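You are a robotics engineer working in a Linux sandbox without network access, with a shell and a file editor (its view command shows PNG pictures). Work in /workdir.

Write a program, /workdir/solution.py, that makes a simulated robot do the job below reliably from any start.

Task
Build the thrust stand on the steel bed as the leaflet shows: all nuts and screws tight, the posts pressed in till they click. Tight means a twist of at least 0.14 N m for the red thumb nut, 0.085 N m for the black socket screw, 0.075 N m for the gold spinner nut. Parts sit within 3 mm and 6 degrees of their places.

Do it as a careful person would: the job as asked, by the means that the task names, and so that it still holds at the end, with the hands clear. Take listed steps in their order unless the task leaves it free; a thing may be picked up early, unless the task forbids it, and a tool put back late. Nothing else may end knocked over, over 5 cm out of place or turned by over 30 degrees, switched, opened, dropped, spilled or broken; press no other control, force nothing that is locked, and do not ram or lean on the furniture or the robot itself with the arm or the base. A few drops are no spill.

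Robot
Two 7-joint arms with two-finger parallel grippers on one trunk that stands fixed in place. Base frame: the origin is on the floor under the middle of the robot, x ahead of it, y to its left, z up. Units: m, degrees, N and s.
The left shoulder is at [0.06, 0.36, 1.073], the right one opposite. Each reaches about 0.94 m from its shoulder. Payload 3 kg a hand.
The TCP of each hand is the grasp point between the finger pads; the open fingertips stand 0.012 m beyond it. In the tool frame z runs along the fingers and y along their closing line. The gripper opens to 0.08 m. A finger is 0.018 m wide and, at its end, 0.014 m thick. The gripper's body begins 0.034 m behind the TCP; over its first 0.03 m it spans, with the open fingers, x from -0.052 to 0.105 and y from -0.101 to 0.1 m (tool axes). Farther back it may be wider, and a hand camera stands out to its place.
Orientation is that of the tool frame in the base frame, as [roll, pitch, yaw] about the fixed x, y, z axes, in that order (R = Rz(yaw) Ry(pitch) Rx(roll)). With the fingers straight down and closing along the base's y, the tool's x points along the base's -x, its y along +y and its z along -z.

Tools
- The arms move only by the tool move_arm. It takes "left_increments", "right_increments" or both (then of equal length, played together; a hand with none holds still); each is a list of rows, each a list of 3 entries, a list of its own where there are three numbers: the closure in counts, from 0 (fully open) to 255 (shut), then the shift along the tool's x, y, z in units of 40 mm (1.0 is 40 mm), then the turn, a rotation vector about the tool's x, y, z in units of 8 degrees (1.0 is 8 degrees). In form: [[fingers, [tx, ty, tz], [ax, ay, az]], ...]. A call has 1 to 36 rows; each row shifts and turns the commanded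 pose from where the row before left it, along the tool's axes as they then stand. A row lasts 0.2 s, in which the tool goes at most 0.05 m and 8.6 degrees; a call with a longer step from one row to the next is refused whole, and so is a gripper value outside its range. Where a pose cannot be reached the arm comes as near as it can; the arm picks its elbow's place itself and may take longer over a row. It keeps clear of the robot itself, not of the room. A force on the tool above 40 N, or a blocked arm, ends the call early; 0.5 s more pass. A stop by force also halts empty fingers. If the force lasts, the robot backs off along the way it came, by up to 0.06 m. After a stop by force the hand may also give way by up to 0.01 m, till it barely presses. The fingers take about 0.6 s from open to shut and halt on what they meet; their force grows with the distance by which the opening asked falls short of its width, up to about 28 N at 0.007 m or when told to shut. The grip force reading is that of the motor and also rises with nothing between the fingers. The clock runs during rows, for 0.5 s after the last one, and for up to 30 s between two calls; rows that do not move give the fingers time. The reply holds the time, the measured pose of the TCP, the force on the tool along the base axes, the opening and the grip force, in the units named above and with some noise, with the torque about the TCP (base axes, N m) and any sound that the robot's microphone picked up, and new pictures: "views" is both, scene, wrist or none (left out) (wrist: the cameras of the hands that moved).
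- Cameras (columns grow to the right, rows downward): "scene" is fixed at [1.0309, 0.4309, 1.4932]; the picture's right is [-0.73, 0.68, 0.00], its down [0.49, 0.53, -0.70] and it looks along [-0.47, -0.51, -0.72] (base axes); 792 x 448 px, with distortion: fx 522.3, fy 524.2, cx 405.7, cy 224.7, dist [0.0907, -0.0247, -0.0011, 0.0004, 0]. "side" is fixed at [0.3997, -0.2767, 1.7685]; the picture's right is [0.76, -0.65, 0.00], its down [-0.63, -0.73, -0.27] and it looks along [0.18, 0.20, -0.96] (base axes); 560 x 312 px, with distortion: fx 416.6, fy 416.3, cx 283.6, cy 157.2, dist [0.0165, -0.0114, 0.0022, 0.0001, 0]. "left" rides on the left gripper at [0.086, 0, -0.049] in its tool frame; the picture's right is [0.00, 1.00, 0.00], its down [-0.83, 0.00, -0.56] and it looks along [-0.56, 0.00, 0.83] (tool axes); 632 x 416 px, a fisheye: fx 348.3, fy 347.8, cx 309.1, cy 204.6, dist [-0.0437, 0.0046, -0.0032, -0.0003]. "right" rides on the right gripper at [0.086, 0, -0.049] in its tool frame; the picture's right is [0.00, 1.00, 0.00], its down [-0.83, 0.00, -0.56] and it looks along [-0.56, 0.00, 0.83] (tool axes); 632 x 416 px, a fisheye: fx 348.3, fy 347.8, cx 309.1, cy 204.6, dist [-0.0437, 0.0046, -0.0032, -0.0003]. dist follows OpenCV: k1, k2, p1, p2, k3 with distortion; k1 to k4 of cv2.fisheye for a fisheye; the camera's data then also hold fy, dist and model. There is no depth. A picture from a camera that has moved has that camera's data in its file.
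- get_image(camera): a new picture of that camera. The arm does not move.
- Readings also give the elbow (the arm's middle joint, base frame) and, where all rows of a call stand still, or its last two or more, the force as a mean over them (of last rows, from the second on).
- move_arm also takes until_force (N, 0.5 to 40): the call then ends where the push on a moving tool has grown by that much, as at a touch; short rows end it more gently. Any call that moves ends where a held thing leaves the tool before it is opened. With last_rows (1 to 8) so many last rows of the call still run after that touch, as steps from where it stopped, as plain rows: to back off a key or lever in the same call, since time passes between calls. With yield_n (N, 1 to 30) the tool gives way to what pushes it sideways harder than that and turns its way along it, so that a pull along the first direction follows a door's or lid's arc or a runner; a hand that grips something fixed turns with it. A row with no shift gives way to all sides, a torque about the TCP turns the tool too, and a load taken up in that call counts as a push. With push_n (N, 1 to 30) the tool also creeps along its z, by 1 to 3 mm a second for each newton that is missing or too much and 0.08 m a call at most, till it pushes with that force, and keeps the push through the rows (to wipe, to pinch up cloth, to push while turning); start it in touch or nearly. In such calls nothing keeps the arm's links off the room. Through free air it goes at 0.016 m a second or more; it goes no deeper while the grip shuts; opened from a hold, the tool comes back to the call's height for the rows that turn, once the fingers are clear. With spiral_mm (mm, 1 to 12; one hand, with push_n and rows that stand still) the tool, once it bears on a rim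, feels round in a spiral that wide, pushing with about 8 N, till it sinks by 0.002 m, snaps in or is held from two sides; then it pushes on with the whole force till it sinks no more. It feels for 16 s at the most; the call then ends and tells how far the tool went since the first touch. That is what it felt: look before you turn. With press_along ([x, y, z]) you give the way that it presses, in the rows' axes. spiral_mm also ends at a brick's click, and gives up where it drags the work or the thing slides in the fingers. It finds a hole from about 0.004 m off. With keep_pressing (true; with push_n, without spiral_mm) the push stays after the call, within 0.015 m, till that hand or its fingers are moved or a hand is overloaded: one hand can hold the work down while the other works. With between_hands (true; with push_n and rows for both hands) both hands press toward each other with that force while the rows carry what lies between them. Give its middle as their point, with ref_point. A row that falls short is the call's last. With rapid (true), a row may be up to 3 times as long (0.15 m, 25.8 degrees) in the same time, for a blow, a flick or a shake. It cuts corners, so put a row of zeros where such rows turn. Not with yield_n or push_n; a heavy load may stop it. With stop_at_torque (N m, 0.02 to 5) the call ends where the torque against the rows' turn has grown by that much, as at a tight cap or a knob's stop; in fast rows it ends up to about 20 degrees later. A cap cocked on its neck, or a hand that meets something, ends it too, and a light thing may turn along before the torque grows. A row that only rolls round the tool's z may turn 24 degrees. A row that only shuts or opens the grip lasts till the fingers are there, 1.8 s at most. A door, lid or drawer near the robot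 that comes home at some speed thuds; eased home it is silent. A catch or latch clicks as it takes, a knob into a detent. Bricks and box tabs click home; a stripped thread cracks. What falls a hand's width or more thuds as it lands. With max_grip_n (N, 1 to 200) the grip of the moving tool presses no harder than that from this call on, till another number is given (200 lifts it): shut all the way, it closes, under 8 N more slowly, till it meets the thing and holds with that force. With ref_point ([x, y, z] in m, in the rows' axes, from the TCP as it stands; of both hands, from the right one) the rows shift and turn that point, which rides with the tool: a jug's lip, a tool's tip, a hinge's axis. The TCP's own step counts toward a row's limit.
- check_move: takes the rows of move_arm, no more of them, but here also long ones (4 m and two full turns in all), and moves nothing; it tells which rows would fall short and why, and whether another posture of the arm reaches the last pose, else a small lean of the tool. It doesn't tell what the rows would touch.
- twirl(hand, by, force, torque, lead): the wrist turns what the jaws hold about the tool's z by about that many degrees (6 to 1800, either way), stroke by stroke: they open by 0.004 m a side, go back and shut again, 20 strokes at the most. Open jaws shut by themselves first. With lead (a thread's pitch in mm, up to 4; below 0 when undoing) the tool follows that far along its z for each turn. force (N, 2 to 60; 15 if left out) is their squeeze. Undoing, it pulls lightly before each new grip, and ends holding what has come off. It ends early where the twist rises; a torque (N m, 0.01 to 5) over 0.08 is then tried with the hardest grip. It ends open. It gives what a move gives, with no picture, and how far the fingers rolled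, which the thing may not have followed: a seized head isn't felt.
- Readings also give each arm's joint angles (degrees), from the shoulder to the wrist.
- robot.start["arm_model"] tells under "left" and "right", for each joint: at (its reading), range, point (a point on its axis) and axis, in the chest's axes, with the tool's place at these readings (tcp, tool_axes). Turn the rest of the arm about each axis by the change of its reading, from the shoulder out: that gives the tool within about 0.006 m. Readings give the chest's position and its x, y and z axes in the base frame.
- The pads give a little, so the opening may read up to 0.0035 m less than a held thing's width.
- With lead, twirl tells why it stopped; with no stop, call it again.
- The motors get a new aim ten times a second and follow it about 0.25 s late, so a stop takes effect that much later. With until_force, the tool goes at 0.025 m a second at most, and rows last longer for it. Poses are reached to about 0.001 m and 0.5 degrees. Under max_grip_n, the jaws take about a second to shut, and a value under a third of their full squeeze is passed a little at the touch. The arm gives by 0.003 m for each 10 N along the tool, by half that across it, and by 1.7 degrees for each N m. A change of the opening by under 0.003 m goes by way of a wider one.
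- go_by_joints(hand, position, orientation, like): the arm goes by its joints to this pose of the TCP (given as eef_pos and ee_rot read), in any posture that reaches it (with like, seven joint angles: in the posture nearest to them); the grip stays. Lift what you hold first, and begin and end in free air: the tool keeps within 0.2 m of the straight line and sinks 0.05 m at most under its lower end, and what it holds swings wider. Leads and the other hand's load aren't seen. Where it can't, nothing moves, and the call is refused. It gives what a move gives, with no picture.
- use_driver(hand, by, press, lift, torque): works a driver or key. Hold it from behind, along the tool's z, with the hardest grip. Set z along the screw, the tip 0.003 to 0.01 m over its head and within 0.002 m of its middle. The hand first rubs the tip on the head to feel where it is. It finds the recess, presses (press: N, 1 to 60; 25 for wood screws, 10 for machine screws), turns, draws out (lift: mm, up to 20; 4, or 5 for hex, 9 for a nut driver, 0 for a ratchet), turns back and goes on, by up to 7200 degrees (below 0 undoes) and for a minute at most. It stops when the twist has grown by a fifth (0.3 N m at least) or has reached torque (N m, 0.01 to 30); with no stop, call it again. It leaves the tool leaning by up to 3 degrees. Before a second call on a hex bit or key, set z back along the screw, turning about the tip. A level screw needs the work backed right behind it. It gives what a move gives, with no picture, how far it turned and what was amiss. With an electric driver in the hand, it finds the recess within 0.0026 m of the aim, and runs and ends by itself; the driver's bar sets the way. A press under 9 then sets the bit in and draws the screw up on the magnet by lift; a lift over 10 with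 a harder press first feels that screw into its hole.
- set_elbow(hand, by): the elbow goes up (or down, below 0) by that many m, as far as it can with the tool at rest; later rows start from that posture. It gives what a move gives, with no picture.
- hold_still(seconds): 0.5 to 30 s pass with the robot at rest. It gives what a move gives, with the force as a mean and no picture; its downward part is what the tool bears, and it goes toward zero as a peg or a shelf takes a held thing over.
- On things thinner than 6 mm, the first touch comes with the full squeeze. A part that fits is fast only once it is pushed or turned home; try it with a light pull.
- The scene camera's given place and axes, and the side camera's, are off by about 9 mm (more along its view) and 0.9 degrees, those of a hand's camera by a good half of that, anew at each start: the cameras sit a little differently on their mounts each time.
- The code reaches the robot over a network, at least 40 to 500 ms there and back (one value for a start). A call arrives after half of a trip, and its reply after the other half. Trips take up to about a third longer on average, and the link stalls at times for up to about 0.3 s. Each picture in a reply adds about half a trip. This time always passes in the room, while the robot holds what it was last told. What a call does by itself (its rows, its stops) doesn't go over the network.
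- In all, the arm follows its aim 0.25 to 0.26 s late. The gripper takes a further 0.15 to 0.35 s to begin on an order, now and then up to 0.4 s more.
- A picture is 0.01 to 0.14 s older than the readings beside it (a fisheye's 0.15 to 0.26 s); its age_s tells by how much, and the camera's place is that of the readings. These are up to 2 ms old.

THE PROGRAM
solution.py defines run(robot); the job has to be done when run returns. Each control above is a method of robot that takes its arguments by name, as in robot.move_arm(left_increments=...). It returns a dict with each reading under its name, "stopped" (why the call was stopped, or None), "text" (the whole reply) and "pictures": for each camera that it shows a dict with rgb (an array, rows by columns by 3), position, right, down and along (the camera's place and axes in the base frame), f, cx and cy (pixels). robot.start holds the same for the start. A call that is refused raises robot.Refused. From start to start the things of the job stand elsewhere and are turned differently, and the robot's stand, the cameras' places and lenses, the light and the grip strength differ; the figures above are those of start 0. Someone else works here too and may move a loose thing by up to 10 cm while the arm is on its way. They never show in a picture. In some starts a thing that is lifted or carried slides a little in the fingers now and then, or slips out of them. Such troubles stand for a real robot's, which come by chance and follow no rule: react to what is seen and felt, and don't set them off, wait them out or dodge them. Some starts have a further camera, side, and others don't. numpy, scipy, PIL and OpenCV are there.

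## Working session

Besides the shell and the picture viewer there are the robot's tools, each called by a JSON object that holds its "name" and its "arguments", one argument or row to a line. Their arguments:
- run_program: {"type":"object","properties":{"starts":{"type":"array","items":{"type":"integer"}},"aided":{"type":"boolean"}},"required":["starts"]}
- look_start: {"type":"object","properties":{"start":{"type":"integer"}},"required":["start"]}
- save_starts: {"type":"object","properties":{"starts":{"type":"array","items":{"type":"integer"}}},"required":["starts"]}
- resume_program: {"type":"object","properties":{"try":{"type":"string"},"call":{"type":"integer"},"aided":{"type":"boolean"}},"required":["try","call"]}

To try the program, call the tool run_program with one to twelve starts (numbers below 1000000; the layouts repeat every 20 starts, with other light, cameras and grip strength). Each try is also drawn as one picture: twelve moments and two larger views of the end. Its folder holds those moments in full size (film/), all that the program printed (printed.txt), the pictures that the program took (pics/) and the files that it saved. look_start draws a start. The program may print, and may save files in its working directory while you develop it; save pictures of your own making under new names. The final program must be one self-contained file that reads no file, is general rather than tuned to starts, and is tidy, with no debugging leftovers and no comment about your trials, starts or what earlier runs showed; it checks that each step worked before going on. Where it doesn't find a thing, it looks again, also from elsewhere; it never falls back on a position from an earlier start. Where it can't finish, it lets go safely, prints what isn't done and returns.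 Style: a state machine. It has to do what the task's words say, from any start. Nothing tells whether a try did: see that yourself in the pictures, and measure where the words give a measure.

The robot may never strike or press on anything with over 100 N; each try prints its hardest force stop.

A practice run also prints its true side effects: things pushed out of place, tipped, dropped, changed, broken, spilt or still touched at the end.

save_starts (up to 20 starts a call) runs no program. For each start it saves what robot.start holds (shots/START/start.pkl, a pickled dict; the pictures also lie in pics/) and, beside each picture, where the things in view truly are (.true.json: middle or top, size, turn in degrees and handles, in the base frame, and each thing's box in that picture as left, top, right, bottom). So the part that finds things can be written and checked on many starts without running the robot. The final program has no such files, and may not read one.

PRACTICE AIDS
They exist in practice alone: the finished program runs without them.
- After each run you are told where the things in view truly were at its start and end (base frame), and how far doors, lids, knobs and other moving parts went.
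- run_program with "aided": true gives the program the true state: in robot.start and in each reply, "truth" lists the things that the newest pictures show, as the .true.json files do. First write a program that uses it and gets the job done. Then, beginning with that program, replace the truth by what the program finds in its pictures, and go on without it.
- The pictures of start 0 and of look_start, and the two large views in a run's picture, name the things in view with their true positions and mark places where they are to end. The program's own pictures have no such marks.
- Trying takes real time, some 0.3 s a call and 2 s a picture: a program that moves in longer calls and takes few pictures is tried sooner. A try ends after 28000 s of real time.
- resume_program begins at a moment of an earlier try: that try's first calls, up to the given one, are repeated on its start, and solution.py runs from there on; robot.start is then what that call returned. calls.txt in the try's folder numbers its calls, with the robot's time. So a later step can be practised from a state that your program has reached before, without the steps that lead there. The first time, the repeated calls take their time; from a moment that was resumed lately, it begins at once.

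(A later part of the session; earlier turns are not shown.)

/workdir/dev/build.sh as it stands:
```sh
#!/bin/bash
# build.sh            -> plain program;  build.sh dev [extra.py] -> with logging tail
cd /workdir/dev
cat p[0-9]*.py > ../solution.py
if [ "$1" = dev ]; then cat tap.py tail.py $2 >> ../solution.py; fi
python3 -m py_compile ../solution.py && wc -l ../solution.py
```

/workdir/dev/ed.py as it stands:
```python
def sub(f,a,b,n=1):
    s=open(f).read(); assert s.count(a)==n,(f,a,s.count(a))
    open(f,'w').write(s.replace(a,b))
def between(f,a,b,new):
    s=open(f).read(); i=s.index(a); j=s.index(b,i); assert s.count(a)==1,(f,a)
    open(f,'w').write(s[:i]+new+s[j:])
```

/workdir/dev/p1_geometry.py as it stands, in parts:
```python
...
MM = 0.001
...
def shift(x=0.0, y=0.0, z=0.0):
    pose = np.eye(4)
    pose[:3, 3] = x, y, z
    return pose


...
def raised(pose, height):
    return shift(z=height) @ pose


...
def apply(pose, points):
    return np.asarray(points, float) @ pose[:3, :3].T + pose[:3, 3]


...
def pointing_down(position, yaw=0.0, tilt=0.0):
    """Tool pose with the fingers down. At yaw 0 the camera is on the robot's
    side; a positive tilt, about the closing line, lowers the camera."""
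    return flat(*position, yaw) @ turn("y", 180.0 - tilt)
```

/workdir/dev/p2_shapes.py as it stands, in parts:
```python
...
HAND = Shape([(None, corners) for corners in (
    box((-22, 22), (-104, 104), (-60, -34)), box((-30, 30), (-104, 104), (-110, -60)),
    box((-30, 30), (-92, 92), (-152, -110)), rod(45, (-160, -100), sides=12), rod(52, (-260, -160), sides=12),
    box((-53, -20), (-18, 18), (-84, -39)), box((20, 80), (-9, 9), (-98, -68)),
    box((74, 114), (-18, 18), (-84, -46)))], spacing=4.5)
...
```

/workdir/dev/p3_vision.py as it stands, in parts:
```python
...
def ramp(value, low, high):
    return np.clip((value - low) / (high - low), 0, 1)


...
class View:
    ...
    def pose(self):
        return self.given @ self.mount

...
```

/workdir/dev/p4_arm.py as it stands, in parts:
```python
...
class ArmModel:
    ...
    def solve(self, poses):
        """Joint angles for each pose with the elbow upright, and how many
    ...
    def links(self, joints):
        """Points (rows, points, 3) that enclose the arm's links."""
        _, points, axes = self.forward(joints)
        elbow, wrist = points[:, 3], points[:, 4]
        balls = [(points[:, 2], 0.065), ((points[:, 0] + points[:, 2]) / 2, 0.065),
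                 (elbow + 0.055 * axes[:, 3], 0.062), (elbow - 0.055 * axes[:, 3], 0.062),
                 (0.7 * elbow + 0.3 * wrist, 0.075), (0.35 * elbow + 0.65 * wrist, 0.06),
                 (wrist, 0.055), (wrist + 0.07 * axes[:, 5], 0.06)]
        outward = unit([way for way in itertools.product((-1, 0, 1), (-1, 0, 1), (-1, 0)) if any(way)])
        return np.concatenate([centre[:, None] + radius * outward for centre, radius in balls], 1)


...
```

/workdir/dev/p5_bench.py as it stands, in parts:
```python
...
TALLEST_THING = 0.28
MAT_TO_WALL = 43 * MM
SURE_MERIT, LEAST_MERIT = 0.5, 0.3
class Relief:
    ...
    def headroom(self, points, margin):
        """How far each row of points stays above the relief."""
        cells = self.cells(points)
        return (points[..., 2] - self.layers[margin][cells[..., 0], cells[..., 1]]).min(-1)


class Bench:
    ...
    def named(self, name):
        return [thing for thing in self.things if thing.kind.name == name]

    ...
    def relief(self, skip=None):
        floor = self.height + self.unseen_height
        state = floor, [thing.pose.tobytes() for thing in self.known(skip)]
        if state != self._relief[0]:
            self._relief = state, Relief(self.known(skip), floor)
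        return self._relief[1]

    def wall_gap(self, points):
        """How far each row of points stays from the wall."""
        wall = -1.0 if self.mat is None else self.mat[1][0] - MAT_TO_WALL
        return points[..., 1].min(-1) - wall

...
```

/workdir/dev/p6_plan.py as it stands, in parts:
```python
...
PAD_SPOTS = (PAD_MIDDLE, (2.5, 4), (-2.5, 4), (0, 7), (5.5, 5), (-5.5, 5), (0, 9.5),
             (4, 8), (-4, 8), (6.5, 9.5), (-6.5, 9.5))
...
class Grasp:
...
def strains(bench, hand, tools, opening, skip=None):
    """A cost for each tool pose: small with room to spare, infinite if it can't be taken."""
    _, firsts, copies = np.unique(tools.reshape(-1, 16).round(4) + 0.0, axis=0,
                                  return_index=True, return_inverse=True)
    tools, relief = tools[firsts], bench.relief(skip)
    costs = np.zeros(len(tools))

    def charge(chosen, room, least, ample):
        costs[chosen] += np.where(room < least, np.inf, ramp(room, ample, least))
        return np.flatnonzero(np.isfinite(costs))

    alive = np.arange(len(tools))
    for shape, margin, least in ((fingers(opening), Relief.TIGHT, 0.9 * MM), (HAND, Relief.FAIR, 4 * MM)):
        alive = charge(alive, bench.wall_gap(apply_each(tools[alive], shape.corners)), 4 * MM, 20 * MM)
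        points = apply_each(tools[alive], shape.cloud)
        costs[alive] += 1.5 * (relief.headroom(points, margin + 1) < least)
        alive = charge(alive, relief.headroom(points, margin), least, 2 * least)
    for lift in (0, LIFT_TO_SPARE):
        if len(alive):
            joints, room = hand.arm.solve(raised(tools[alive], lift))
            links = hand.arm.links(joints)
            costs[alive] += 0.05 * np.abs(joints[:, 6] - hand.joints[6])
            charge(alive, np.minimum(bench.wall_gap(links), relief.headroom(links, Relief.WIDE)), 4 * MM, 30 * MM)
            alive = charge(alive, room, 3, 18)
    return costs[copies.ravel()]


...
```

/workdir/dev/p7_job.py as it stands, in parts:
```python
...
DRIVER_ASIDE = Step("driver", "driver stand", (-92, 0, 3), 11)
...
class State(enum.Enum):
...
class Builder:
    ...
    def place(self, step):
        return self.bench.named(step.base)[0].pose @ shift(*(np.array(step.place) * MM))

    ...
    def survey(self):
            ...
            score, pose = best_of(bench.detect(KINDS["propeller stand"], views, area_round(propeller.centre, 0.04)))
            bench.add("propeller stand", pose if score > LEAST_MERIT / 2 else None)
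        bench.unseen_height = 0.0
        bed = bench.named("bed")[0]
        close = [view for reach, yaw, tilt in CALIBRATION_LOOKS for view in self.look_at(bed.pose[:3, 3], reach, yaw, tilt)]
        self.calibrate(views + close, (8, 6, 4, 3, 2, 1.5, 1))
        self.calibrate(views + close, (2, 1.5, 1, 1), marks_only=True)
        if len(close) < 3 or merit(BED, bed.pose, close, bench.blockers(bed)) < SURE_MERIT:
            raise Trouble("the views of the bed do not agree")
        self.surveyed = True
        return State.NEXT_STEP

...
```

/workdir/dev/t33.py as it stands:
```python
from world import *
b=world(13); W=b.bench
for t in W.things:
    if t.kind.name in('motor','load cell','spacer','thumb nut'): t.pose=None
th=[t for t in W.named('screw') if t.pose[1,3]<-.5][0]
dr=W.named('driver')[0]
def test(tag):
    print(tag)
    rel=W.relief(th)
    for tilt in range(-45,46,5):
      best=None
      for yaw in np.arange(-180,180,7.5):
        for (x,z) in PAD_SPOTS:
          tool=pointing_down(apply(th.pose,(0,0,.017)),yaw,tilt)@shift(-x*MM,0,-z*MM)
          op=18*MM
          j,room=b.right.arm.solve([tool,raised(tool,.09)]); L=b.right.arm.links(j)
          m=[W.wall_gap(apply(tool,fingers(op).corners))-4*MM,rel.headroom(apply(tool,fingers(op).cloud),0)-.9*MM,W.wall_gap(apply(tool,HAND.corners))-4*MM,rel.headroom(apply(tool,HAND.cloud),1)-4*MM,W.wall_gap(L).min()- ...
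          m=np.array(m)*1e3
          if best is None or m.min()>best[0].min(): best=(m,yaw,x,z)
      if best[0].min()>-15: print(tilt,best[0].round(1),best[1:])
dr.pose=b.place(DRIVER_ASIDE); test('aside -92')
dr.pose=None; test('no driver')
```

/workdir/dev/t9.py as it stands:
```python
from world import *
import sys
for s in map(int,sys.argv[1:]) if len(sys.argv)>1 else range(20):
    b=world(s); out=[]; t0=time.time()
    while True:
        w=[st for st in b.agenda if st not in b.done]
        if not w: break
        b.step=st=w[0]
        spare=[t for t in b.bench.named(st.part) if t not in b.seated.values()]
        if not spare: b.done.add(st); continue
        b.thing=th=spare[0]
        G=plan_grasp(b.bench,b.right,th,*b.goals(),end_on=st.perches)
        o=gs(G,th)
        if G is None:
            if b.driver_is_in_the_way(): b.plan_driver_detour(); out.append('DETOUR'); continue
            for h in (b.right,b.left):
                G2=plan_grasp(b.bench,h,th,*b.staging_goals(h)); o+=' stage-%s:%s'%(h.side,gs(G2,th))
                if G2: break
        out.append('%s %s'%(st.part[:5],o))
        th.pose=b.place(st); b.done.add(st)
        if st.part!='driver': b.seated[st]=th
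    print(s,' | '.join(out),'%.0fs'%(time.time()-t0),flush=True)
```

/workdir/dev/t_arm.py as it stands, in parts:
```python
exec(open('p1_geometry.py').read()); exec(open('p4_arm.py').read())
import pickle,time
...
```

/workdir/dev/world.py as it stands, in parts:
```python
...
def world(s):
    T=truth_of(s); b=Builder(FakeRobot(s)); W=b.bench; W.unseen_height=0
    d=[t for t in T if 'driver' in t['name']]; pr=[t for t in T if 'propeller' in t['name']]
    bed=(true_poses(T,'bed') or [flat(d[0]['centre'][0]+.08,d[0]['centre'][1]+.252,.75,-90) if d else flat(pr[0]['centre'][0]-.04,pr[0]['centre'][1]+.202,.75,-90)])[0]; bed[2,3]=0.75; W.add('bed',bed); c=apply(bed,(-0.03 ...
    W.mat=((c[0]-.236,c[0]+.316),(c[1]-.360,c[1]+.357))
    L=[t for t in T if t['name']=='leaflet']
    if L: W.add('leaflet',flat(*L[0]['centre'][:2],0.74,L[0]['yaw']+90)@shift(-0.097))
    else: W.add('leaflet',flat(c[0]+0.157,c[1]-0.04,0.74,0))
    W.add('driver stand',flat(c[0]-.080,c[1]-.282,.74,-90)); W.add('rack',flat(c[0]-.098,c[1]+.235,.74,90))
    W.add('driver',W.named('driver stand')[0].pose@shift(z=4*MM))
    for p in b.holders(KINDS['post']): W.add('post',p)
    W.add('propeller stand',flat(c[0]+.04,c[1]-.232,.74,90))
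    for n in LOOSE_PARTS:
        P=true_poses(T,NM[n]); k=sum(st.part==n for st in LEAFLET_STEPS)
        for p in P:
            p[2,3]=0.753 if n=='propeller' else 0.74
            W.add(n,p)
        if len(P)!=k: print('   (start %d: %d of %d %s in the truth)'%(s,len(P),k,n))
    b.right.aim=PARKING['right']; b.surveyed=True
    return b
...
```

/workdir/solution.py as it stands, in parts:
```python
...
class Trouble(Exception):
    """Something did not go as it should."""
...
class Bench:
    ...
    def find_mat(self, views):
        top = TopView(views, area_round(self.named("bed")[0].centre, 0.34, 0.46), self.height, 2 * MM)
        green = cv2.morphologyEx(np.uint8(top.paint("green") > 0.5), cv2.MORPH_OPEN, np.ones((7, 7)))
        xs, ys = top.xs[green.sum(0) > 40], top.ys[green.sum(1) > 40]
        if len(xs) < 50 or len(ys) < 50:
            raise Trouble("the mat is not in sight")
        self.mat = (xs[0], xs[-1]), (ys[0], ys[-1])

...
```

```bash
cd /workdir/dev; cat >> t33.py <<'E'
print(np.degrees(b.right.arm.limits).round())
for tilt in (0,5,10,15,20):
    tool=pointing_down(apply(th.pose,(0,0,.017)),-90,tilt)@shift(6.5*MM,0,-9.5*MM)
    j,room=b.right.arm.solve([tool,raised(tool,.09)]); L=b.right.arm.links(j)
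    print(tilt,np.degrees(j).round(),room.round(),(L[0].reshape(8,-1,3)[...,1].min(1)+.548).round(3)*1e3)
E
python3 t33.py | tail -18; diff old/v13/p6_plan.py p6_plan.py; diff old/v13/p2_shapes.py p2_shapes.py; grep WALL ../runs/013_start6/out.txt
```

```text
40 [ 10.8  12.6 -12.7 -13.6   4.3 159.  -13.6] (np.float64(-60.0), 6.5, 9.5)
[[-164.  164.]
 [ -99.   99.]
 [-164.  164.]
 [   6.  174.]
 [-164.  164.]
 [ -33.  179.]
 [-209.  119.]]
0 [[-18.  24.   0. 143.  -0.  13.  72.]
 [-18.   9.   0. 145.  -0.  26.  72.]] [ 8. 21.] [ 83. 103. 115.  10.  34.  30.  17.  79.]
5 [[-20.  24.   0. 143. -23.  12.  92.]
 [-18.   9.   0. 146. -12.  24.  83.]] [ 7. 19.] [ 79. 101. 107.   4.  26.  20.   5.  70.]
10 [[-21.  24.   0. 141. -42.  14. 110.]
 [-18.   9.   0. 146. -24.  24.  94.]] [ 9. 19.] [ 76. 100. 104.   1.  21.  14.  -3.  57.]
15 [[-20.  25.   0. 140. -55.  17. 123.]
 [-17.   9.   0. 146. -36.  25. 105.]] [-4. 14.] [ 77. 100. 106.   3.  23.  16.  -1.  50.]
20 [[-19.  25.   0. 139. -64.  21. 133.]
 [-16.   9.   0. 145. -46.  27. 115.]] [-14.   4.] [ 80. 102. 111.   7.  28.  23.   7.  50.]
25c25
<     """A cost for each tool pose: 0 with room to spare, infinite if it can't be taken."""
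---
>     """A cost for each tool pose: small with room to spare, infinite if it can't be taken."""
44a45
>             costs[alive] += 0.05 * np.abs(joints[:, 6] - hand.joints[6])
50,55d50
< def turning_cost(hand, tools):
<     """A small cost for turning the hand away from where it is."""
<     cosines = np.einsum("ij,nij->n", hand.aim[:3, :3], tools[:, :3, :3]) / 2 - 0.5
<     return 0.1 * np.arccos(np.clip(cosines, -1, 1))
< 
< 
59c54
<     costs = strains(bench, hand, tools, opening, skip) + turning_cost(hand, tools) + extra
---
>     costs = strains(bench, hand, tools, opening, skip) + extra
78,79c73,75
< def plan_grasp(bench, hand, thing, goals, goal_costs):
<     """The best grasp that can be had both where the thing is and at one of the goals."""
---
> def plan_grasp(bench, hand, thing, goals, goal_costs, end_on=False):
>     """The best grasp that can be had both where the thing is and at one of the goals;
>     with end_on, only one that has the thing's axis along the tool's."""
82a79,80
>             if end_on and (roll or tilt or x or lean_of(thing.pose) > 20):
>                 continue
93c91
<         costs = cost + strains(bench, hand, tools, opening, thing) + turning_cost(hand, tools)
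---
>         costs = cost + strains(bench, hand, tools, opening, thing)
122a121
>     ends[0] = hand.joints + wrap(ends[0] - hand.joints, 2 * math.pi)
144,145c143,144
<     way = plan_way(bench, hand, goal)
<     stride = 0.035 if hand.load else 0.045
---
>     hand.raise_elbow()
>     way, stride = plan_way(bench, hand, goal), 0.035 if hand.load else 0.045
147,148c146,151
<     if abs(math.degrees(hand.joints[2])) > 15 or distance(hand.pose, way[-1]) > 6 * MM:
<         hand.take_posture(way[-1])
---
>     hand.raise_elbow()
>     if distance(hand.pose, way[-1]) > 6 * MM or angle_between(hand.pose, way[-1]) > 4:
>         clear = bench.height + 0.26 + (hand.load.kind.shape.radius if hand.load else 0)
>         hand.aim = hand.pose
>         hand.rise(max(0, clear - hand.pose[2, 3]))
>         hand.take_posture(raised(way[-1], max(0, clear - way[-1][2, 3])))
145c145
<              [("red", panel((-119, -92), (-8, 8), 22))]
---
>              [("rose", panel((-119, -92), (-8, 8), 22))]
155,156c155,157
< DRIVER = Shape([(None, rod(2.8, (0, 62), sides=12)), ("blue", lathe((8, 62), (12.5, 67.5), (12.7, 135))),
<                 (None, lathe((12.5, 135), (12.5, 140.5), (9, 143)))], spacing=3)
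---
> DRIVER = Shape([(None, rod(2.85, (0, 62), sides=12)),
>                 ("blue", lathe((8, 61.4), (12.85, 67), (12.85, 134.2), (12.4, 138.4), sides=6)),
>                 (None, lathe((10.8, 138.4), (10.8, 142), (9.8, 143)))], spacing=3)
167,169c168,171
< DRIVER_STAND = Shape([("wood", box((-22, 22), (-17, 17), (0, 40))), ("wood", box((-112, -22), (-17, 17), (0, 14)))],
<                      [(None, circle(3.2, x, z=14, sides=12)) for x in (-91, -49)], spacing=3)
< PROPELLER_STAND = Shape([("wood", box((-21, 21), (-15, 15), (0, 6))), (None, rod(4, (6, 13), sides=12))],
---
> DRIVER_STAND = Shape([("wood", box((-19.4, 19.4), (-17, 17), (0, 44))),
>                       ("wood", box((-112, -19.4), (-17, 17), (0, 14)))],
>                      [(None, circle(3, x, z=14, sides=12)) for x in (-92, -50)], spacing=3)
> PROPELLER_STAND = Shape([("wood", box((-22, 22), (-16, 16), (0, 5))), (None, rod(4, (5, 13), sides=12))],
221c223
<     Kind("propeller stand", PROPELLER_STAND, 6, 180),
---
>     Kind("propeller stand", PROPELLER_STAND, 5, 180),
228c230
<     Kind("driver", DRIVER, 143, 0, round_grips(25, 113), ((0, 90),)),
---
>     Kind("driver", DRIVER, 143, 60, tuple(((0, 0, 113), yaw, 23) for yaw in (30, 90, 150)), ((90, 0),)),
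WALL -90 0 stopped in row 15 (right hand): the force on the tool change model gap hand -2.5 fingers 39.9 links 23.8 (457.7,-498.1,930.6 y90.1 l179.8) [-17.  -8.  -2. 152.  -1.  36.  71.]
WALL -90 30 stopped in row 18 (right hand): the force on the tool change model gap hand -5.5 fingers 6.9 links 36.1 (459.1,-527.8,929.0 y89.7 l149.9) [-26.  -6.   9. 152. -52.  36. 116.]
WALL 0 0 stopped in row 15 (right hand): the force on the tool change model gap hand -5.2 fingers 71.9 links 59.9 (457.5,-449.7,930.7 y-179.7 l179.7) [ -6. -10.  -7. 154.  -3.  36. -11.]
```

```bash
cd /workdir/dev; cat > t33.py <<'E'
from world import *
b=world(13); W=b.bench
for t in W.things:
    if t.kind.name in('motor','load cell','spacer','thumb nut'): t.pose=None
th=[t for t in W.named('screw') if t.pose[1,3]<-.5][0]
dr=W.named('driver')[0]
def test(tag):
    print(tag)
    rel=W.relief(th); R=[]
    for tilt in np.arange(0,46,2.5):
      for yaw in np.arange(-120,-45,7.5):
        for (x,z) in PAD_SPOTS:
          tool=pointing_down(apply(th.pose,(0,0,.017)),yaw,tilt)@shift(-x*MM,0,-z*MM)
          op=18*MM
          j,room=b.right.arm.solve([tool,raised(tool,.09)]); L=b.right.arm.links(j)
          m=[W.wall_gap(apply(tool,HAND.corners))+2*MM,rel.headroom(apply(tool,HAND.cloud),1),W.wall_gap(L).min()+2*MM,(room.min()-3)*MM+.003]
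          m=np.array(m)*1e3
          R.append((m.min(),m,tilt,yaw,x,z))
    for r in sorted(R,key=lambda r:-r[0])[:14]: print(r[1].round(1),*r[2:])
dr.pose=b.place(DRIVER_ASIDE); test('aside -92')
E
python3 t33.py; grep -n "screw\|mat " ../runs/013_start13/out.txt | head; tail -5 ../runs/013_start13/out.txt
```

```text
aside -92
[ 0.6 10.9  3.   4.1] 10.0 -97.5 -6.5 9.5
[ 0.2 15.4  2.3  7.9] 7.5 -90.0 -6.5 9.5
[ 2.6 10.9 -0.5  9. ] 10.0 -90.0 -6.5 9.5
[-0.8 11.   6.  -0.7] 10.0 -105.0 -6.5 9.5
[ 5.1  6.3 -0.9  1.9] 12.5 -90.0 -6.5 9.5
[-1.2  5.6  0.3  3.5] 10.0 -97.5 -5.5 5
[-1.4 10.6 -0.4  7.5] 7.5 -90.0 -5.5 5
[-1.8 14.7  4.5  9.3] 7.5 -97.5 -6.5 9.5
[-1.8 15.4 -0.2  6.5] 7.5 -82.5 -6.5 9.5
[ 0.3  4.1  0.9 -2.1] 12.5 -97.5 -4 8
[-2.1 19.4  6.2  7.3] 5.0 -90.0 -6.5 9.5
[-2.1  8.9  0.4  4.2] 10.0 -97.5 -4 8
[ 3.   6.3  3.6 -2.2] 12.5 -97.5 -6.5 9.5
[-2.4 13.5 -0.2  7.8] 7.5 -90.0 -4 8
3:    mount [-1.78  4.58 -4.09  0.18  0.37  0.03] mat [[0.353, 0.929], [-0.502, 0.214]]
17:      screw (497.3,-510.4,739.7 y0.0 l0.0)
18:      screw (561.5,-420.5,739.7 y0.0 l0.0)
    views, area = self.look_round(yaw=(0, 45, -45)[self.setbacks % 3]), self.bench.area()
                                      ~~~~~~~~~~~~^^^^^^^^^^^^^^^^^^^
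TypeError: tuple indices must be integers or slices, not float

END t438 cpu34
```

```bash
cd /workdir/dev; cat > /tmp/e.py <<'E'
import sys; sys.path.insert(0,'/workdir/dev')
from ed import *
sub('p5_bench.py','MAT_TO_WALL = 43 * MM','MAT_TO_WALL = 45 * MM')
sub('p4_arm.py','''(elbow + 0.055 * axes[:, 3], 0.062), (elbow - 0.055 * axes[:, 3], 0.062),''','''(elbow + 0.055 * axes[:, 3], 0.056), (elbow - 0.055 * axes[:, 3], 0.056),''')
sub('p4_arm.py','(wrist, 0.055), (wrist + 0.07 * axes[:, 5], 0.06)]','(wrist, 0.049), (wrist + 0.07 * axes[:, 5], 0.056)]')
sub('p6_plan.py','''    def charge(chosen, room, least, ample):
        costs[chosen] += np.where(room < least, np.inf, ramp(room, ample, least))''','''    def charge(chosen, room, least, ample, weight=1):
        costs[chosen] += np.where(room < least, np.inf, weight * ramp(room, ample, least))''')
sub('p6_plan.py','shape.corners)), 4 * MM, 20 * MM)','shape.corners)), 1.5 * MM, 15 * MM, 3)')
sub('p6_plan.py','Relief.WIDE)), 4 * MM, 30 * MM)','Relief.WIDE)), 4 * MM, 30 * MM, 2)')
E
python3 /tmp/e.py; sed -i 's/c\[1\]-.360/c[1]-.362/' world.py; sed -i "s/else: W.add('leaflet',flat(c\[0\]+0.157/else: W.add('leaflet',flat(c[0]+0.26/" world.py; python3 t9.py 13 17 16 1 18 6 7 9| sed 's/ c(0,4)//g; s/t0 //g; s/+16//g' | cut -c1-330; sed -i 's/c\[1\]-.362/c[1]-.360/' world.py;  python3 t9.py 13| sed 's/ c(0,4)//g; s/t0 //g; s/+16//g' | cut -c1-330; grep -h "mount" ../runs/013*/out.txt | cut -c50-; grep -h "^ *bed" ../runs/013*/out.txt
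```

```text
13 space w71+9 c(0,9.5) | load  t5 w24 | thumb w20 | thumb w20 | motor t5 w32 | screw t5 w10 | DETOUR | drive w23 | screw t10 w10 c(-6.5,9.5) | drive w23 | prope t10 w13 | spinn w16 | post w13 | post w13 | post w13 | guard w4 6s
17 space w71+9 c(0,9.5) | load  w24 | thumb w20 | thumb t5 w20 | motor t10 w32 | screw w10 | screw w10 | drive w23 | prope w13 | DETOUR | drive w23 | spinn NONE stage-right:w16 c(-5.5,5) | drive w23 | post w13 | post w13 | post w13 | guard w4 2s
16 space w71+9 c(0,7) | load  w24 | thumb t5 w20 | thumb t5 w20 c(0,7) | motor t5 w32 | screw w10 | screw t5 w10 c(-5.5,5) | drive w23 | prope w13 | DETOUR | drive w23 | spinn NONE stage-right:t10 w16 c(-4,8) | drive w23 | post w13 | post w13 | post w13 | guard w4 3s
1 space w71+9 c(0,7) | load  t5 w24 | thumb w20 | thumb w20 | motor t5 w32 | screw t5 w10 c(-5.5,5) | screw w10 | drive w23 | prope w13 | spinn NONE stage-right:t5 w16 c(0,7) | post w13 | post w13 | post w13 | guard w4 3s
18 space t5 w24 c(0,9.5) | load  t10 w24 | thumb w20 | thumb t5 w20 | motor t25 w32 c(0,7) | screw t10 w10 c(0,7) | screw w10 | drive w23 | prope w13 | DETOUR | drive w23 | spinn NONE stage-right:t15 w16 c(-6.5,9.5) | drive w23 | post w13 | post w13 | post w13 | guard w4 4s
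6 space w24 c(0,7) | load  t5 w24 | thumb w20 | thumb w20 | motor w32 | screw t5 w10 | screw w10 | drive w23 | prope w13 | spinn w16 | post w13 | post w13 | post w13 | guard w4 1s
7 space t5 w24 c(0,9.5) | load  w24 | thumb w20 c(2.5,4) | thumb w20 | motor t5 w32 | screw t5 w10 | screw t10 w10 c(0,7) | drive w23 | prope w13 | spinn w16 | post w13 | post w13 | post w13 | guard w4 3s
9 space w24 c(0,9.5) | load  w24 | thumb w20 | thumb w20 | motor t10 w32 | screw w10 | screw t15 w10+8 c(4,8) | drive w23 | prope t10 w13 | spinn w16 | post w13 | post w13 | post w13 | guard w4 4s
13 space w71+9 c(0,9.5) | load  t5 w24 | thumb w20 | thumb w20 | motor t5 w32 | screw t5 w10 | DETOUR | drive w23 | screw r5 t10 w10+8 c(-6.5,9.5) | drive w23 | prope t10 w13 | spinn w16 | post w13 | post w13 | post w13 | guard w4 6s
at [[0.503, 1.079], [-0.505, 0.211]]
at [[0.303, 0.879], [-0.497, 0.219]]
at [[0.353, 0.929], [-0.502, 0.214]]
at [[0.352, 0.928], [-0.557, 0.159]]
at [[0.302, 0.878], [-0.703, 0.013]]
at [[0.355, 0.929], [-0.503, 0.213]]
at [[0.403, 0.979], [-0.506, 0.212]]
at [[0.353, 0.927], [-0.506, 0.21]]
      bed (737.8,-175.3,749.5 y-90.0 l0.0)
      bed (537.9,-175.2,749.5 y-90.0 l0.0)
      bed (588.3,-175.2,749.7 y-90.0 l0.0)
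      bed (587.9,-225.3,749.8 y-90.0 l0.0)
      bed (537.7,-375.1,749.7 y-90.0 l0.0)
      bed (587.9,-175.2,749.6 y-90.0 l0.0)
      bed (638.2,-174.8,749.5 y-90.0 l0.0)
      bed (587.9,-175.1,749.7 y-90.0 l0.0)
```

```bash
cd /workdir/dev; cat > /tmp/e.py <<'E'
import sys; sys.path.insert(0,'/workdir/dev')
from ed import *
sub('p7_job.py','''            raise Trouble("the views of the bed do not agree")
''','''            raise Trouble("the views of the bed do not agree")
        bench.find_mat(views)
''')
E
python3 /tmp/e.py; cat > hook_a.py <<'E'
def _hook(b,name,out):
    if CUR['r'].last['clock']>4000: return State.DONE
CUR['hook']=_hook
E
./build.sh dev hook_a.py; python3 -m pyflakes ../solution.py 2>/dev/null | head
```

```text
2118 ../solution.py
```

{"name": "run_program", "arguments": {
  "starts": [4,11,13,17],
  "aided": true
}}

```text
start 4: the program ran to its end; ended at 1948 s after 672 calls; force stops 0; side effects: none; picture: runs/014_start4/film.png
truly, at the start (base frame, m): brass spacer block middle [0.55, 0.114, 0.746], turned -76.0 degrees; load cell middle [0.506, -0.199, 0.753], turned -104.0 degrees; mounted motor middle [0.473, -0.511, 0.764], turned 62.0 degrees; pink propeller middle [0.728, -0.477, 0.757], turned -78.0 degrees; guard ring middle [0.783, 0.073, 0.748], turned -10.0 degrees; red thumb nut middle [0.658, -0.061, 0.747], turned 138.0 degrees; red thumb nut middle [0.502, 0.01, 0.747], turned 121.0 degrees; black socket screw middle [0.677, -0.443, 0.749], turned -141.0 degrees; black socket screw middle [0.797, -0.528, 0.749], turned -6.0 degrees; guard post middle [0.59, 0.035, 0.784], turned -90.0 degrees; guard post middle [0.59, -0.01, 0.784], turned -90.0 degrees; guard post middle [0.59, -0.055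, 0.784], turned -90.0 degrees; gold spinner nut middle [0.557, -0.33, 0.751], turned 96.0 degrees; blue hex driver middle [0.608, -0.527, 0.815], turned -90.0 degrees; boxed receiver middle [0.613, 0.22, 0.748], turned -170.0 degrees; teal mailer right inner wall middle [0.581, 0.315, 0.741], turned to -0.0 degrees (shut 90.0, open 0.0)
truly, at the end (base frame, m): brass spacer block middle [0.686, -0.169, 0.756], turned -90.0 degrees; load cell middle [0.687, -0.221, 0.775], turned -89.0 degrees; mounted motor middle [0.688, -0.274, 0.8], turned 91.0 degrees; pink propeller middle [0.688, -0.274, 0.814], turned -88.0 degrees; guard ring middle [0.687, -0.281, 0.814], turned -90.0 degrees; red thumb nut middle [0.686, -0.145, 0.791], turned 102.0 degrees; red thumb nut middle [0.686, -0.192, 0.791], turned 72.0 degrees; black socket screw middle [0.688, -0.298, 0.787], turned 21.0 degrees; black socket screw middle [0.687, -0.25, 0.787], turned 36.0 degrees; guard post middle [0.618, -0.235, 0.78], turned -119.0 degrees; guard post middle [0.755, -0.234, 0.78], turned -120.0 degrees; guard post middle [0.687, -0.353, 0.78], turned -176.0 degrees; gold spinner nut middle [0.688, -0.274, 0.83], turned -68.0 degrees; blue hex driver middle [0.608, -0.527, 0.815], turned -90.0 degrees
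truly, parts that move: teal mailer right inner wall turns from 90 (shut) to 0 (open) degrees: -0 at the start, -0 to -0 on the way, -0 at the end; teal mailer right wall top turns from 90 (shut) to 0 (open) degrees: -0 at the start, -0 to -0 on the way, -0 at the end
Setback: the views of the bed do not agree.
Setback: the screw is not tight yet.
Setback: the spinner nut is not right down.
Setback: the post touched something too early.
The thrust stand is built.

start 11: the program ran to its end; ended at 1763 s after 598 calls; force stops 0; side effects: none; picture: runs/014_start11/film.png
truly, at the start (base frame, m): brass spacer block middle [0.396, -0.057, 0.746], turned -111.0 degrees; load cell middle [0.33, -0.17, 0.753], turned 81.0 degrees; mounted motor middle [0.342, -0.37, 0.764], turned -121.0 degrees; pink propeller middle [0.578, -0.377, 0.757], turned -78.0 degrees; guard ring middle [0.573, 0.118, 0.748], turned 16.0 degrees; red thumb nut middle [0.423, -0.182, 0.747], turned -84.0 degrees; red thumb nut middle [0.381, 0.057, 0.747], turned 19.0 degrees; black socket screw middle [0.515, -0.422, 0.749], turned -112.0 degrees; black socket screw middle [0.409, -0.34, 0.749], turned 85.0 degrees; guard post middle [0.44, 0.135, 0.784], turned -90.0 degrees; guard post middle [0.44, 0.09, 0.784], turned -90.0 degrees; guard post middle [0.44, 0.045, 0.784], turned -90.0 degrees; gold spinner nut middle [0.63, -0.32, 0.751], turned 87.0 degrees; blue hex driver middle [0.458, -0.427, 0.815], turned -90.0 degrees; leaflet middle [0.791, -0.228, 0.873], turned -94.0 degrees; steel bed middle [0.538, -0.145, 0.768], turned -90.0 degrees
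truly, at the end (base frame, m): brass spacer block middle [0.536, -0.07, 0.756], turned -90.0 degrees; load cell middle [0.537, -0.122, 0.775], turned -89.0 degrees; mounted motor middle [0.538, -0.175, 0.8], turned -89.0 degrees; pink propeller middle [0.538, -0.175, 0.814], turned -88.0 degrees; guard ring middle [0.542, -0.172, 0.814], turned 30.0 degrees; red thumb nut middle [0.536, -0.046, 0.791], turned -94.0 degrees; red thumb nut middle [0.536, -0.093, 0.791], turned -44.0 degrees; black socket screw middle [0.538, -0.199, 0.787], turned 158.0 degrees; guard post middle [0.468, -0.136, 0.78], turned -104.0 degrees; guard post middle [0.605, -0.136, 0.78], turned -82.0 degrees; guard post middle [0.537, -0.254, 0.78], turned -120.0 degrees; gold spinner nut middle [0.538, -0.175, 0.83], turned -57.0 degrees; blue hex driver middle [0.458, -0.427, 0.815], turned -90.0 degrees; teal mailer front wall middle [0.358, 0.59, 0.741], turned to 0.0 degrees (shut 90.0, open 0.0); teal mailer left front ear middle [0.36, 0.689, 0.741], turned to -0.0 degrees (shut 90.0, open 0.0); teal mailer middle [0.431, 0.59, 0.741], turned -90.0 degrees
truly, parts that move: teal mailer right inner wall turns from 90 (shut) to 0 (open) degrees: -0 at the start, -0 to -0 on the way, -0 at the end; teal mailer front wall turns from 90 (shut) to 0 (open) degrees: 0 at the start, 0 to 0 on the way, 0 at the end; teal mailer right wall top turns from 90 (shut) to 0 (open) degrees: -0 at the start, -0 to -0 on the way, -0 at the end; teal mailer left front ear turns from 90 (shut) to 0 (open) degrees: -0 at the start, -0 to -0 on the way, -0 at the end
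The thrust stand is built.

start 13: the program ran to its end; ended at 2944 s after 916 calls; force stops 0; side effects: none; picture: runs/014_start13/film.png
truly, at the start (base frame, m): brass spacer block middle [0.419, -0.013, 0.746], turned 122.0 degrees; load cell middle [0.372, -0.162, 0.753], turned -87.0 degrees; mounted motor middle [0.451, -0.256, 0.764], turned -24.0 degrees; pink propeller middle [0.628, -0.377, 0.757], turned -78.0 degrees; guard ring middle [0.61, 0.119, 0.748], turned 8.0 degrees; red thumb nut middle [0.423, -0.093, 0.747], turned 81.0 degrees; red thumb nut middle [0.389, 0.089, 0.747], turned 115.0 degrees; black socket screw middle [0.561, -0.42, 0.749], turned -63.0 degrees; black socket screw middle [0.497, -0.51, 0.749], turned -19.0 degrees; guard post middle [0.49, 0.135, 0.784], turned -90.0 degrees; guard post middle [0.49, 0.09, 0.784], turned -90.0 degrees; guard post middle [0.49, 0.045, 0.784], turned -90.0 degrees; gold spinner nut middle [0.443, -0.142, 0.751], turned 46.0 degrees; blue hex driver middle [0.508, -0.427, 0.815], turned -90.0 degrees; boxed receiver middle [0.513, 0.32, 0.748], turned -170.0 degrees; leaflet middle [0.853, -0.173, 0.873], turned -92.0 degrees
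truly, at the end (base frame, m): brass spacer block middle [0.585, -0.069, 0.756], turned 91.0 degrees; load cell middle [0.585, -0.121, 0.775], turned -89.0 degrees; mounted motor middle [0.586, -0.174, 0.8], turned -89.0 degrees; pink propeller middle [0.586, -0.174, 0.814], turned -88.0 degrees; guard ring middle [0.592, -0.171, 0.814], turned 31.0 degrees; red thumb nut middle [0.584, -0.046, 0.791], turned 55.0 degrees; red thumb nut middle [0.585, -0.093, 0.791], turned 56.0 degrees; guard post middle [0.517, -0.136, 0.78], turned -143.0 degrees; guard post middle [0.654, -0.134, 0.78], turned -116.0 degrees; guard post middle [0.587, -0.254, 0.78], turned -104.0 degrees; gold spinner nut middle [0.586, -0.174, 0.83], turned -149.0 degrees; blue hex driver middle [0.507, -0.427, 0.815], turned -90.0 degrees; teal mailer front wall middle [0.408, 0.59, 0.741], turned to 0.0 degrees (shut 90.0, open 0.0); teal mailer right front ear middle [0.41, 0.491, 0.741], turned to -0.0 degrees (shut 90.0, open 0.0); teal mailer middle [0.481, 0.59, 0.741], turned -90.0 degrees
truly, parts that move: teal mailer front wall turns from 90 (shut) to 0 (open) degrees: 0 at the start, 0 to 0 on the way, 0 at the end; teal mailer right inner wall turns from 90 (shut) to 0 (open) degrees: -0 at the start, -0 to -0 on the way, -0 at the end; teal mailer right front ear turns from 90 (shut) to 0 (open) degrees: -0 at the start, -0 to -0 on the way, -0 at the end; teal mailer left front ear turns from 90 (shut) to 0 (open) degrees: -0 at the start, -0 to -0 on the way, -0 at the end; teal mailer right wall top turns from 90 (shut) to 0 (open) degrees: -0 at the start, -0 to -0 on the way, -0 at the end; teal mailer right outer wall turns from 90 (shut) to 0 (open) degrees: -0 at the start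, -0 to -0 on the way, -0 at the end; teal mailer right back ear turns from 90 (shut) to 0 (open) degrees: 0 at the start, 0 to 0 on the way, 0 at the end; teal mailer right lid wing turns from 90 (shut) to 0 (open) degrees: 0 at the start, 0 to 0 on the way, 0 at the end
Setback: the views of the bed do not agree.
Setback: the views of the bed do not agree.
Setback: the views of the bed do not agree.
Setback: the views of the bed do not agree.
Setback: the screw is not tight yet.
Setback: the screw is not tight yet.
Setback: the post is not right down.
Setback: the post is not right down.
Setback: the post is not right down.
The thrust stand is built.

start 17: the program ran to its end; ended at 1800 s after 630 calls; force stops 0; side effects: none; picture: runs/014_start17/film.png
truly, at the start (base frame, m): brass spacer block middle [0.38, 0.015, 0.746], turned -110.0 degrees; load cell middle [0.428, -0.113, 0.753], turned -130.0 degrees; mounted motor middle [0.411, -0.363, 0.764], turned -156.0 degrees; pink propeller middle [0.628, -0.427, 0.757], turned -78.0 degrees; guard ring middle [0.641, 0.069, 0.748], turned 127.0 degrees; red thumb nut middle [0.459, 0.153, 0.747], turned 94.0 degrees; red thumb nut middle [0.449, -0.216, 0.747], turned 107.0 degrees; black socket screw middle [0.742, -0.262, 0.749], turned 5.0 degrees; black socket screw middle [0.566, -0.379, 0.749], turned -62.0 degrees; guard post middle [0.49, 0.085, 0.784], turned -90.0 degrees; guard post middle [0.49, 0.04, 0.784], turned -90.0 degrees; guard post middle [0.49, -0.005, 0.784], turned -90.0 degrees; gold spinner nut middle [0.5, -0.551, 0.751], turned 142.0 degrees; blue hex driver middle [0.508, -0.477, 0.815], turned -90.0 degrees; steel bed middle [0.588, -0.194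, 0.768], turned -90.0 degrees; leaflet middle [0.895, -0.178, 0.873], turned -87.0 degrees
truly, at the end (base frame, m): brass spacer block middle [0.586, -0.119, 0.756], turned -89.0 degrees; load cell middle [0.587, -0.171, 0.775], turned -89.0 degrees; mounted motor middle [0.587, -0.225, 0.8], turned -89.0 degrees; pink propeller middle [0.587, -0.225, 0.814], turned 93.0 degrees; guard ring middle [0.641, 0.069, 0.748], turned 127.0 degrees; red thumb nut middle [0.586, -0.096, 0.791], turned 3.0 degrees; red thumb nut middle [0.586, -0.143, 0.791], turned 78.0 degrees; black socket screw middle [0.588, -0.249, 0.787], turned -54.0 degrees; black socket screw middle [0.587, -0.201, 0.787], turned 170.0 degrees; guard post middle [0.49, 0.085, 0.784], turned -90.0 degrees; guard post middle [0.49, 0.04, 0.784], turned -90.0 degrees; guard post middle [0.49, -0.005, 0.784], turned -90.0 degrees; gold spinner nut middle [0.5, -0.551, 0.751], turned 142.0 degrees; blue hex driver middle [0.588, -0.393, 0.754], turned -77.0 degrees; teal mailer front wall middle [0.408, 0.54, 0.741], turned to 0.0 degrees (shut 90.0, open 0.0); steel bed middle [0.587, -0.194, 0.768], turned -90.0 degrees
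truly, parts that move: teal mailer front wall turns from 90 (shut) to 0 (open) degrees: 0 at the start, 0 to 0 on the way, 0 at the end; teal mailer left front ear turns from 90 (shut) to 0 (open) degrees: -0 at the start, -0 to -0 on the way, -0 at the end; teal mailer right inner wall turns from 90 (shut) to 0 (open) degrees: -0 at the start, -0 to -0 on the way, -0 at the end; teal mailer right wall top turns from 90 (shut) to 0 (open) degrees: -0 at the start, -0 to -0 on the way, -0 at the end
Setback: the spacer did not go in.
Setback: the screw is no longer where it was.
Setback: the driver is not seen at its place.
Setback: the driver can't be found.
Setback: the driver can't be found.
Setback: the driver can't be found.
Setback: the driver can't be found.
Not done: driver, spinner nut, post, post, post, guard ring.
```

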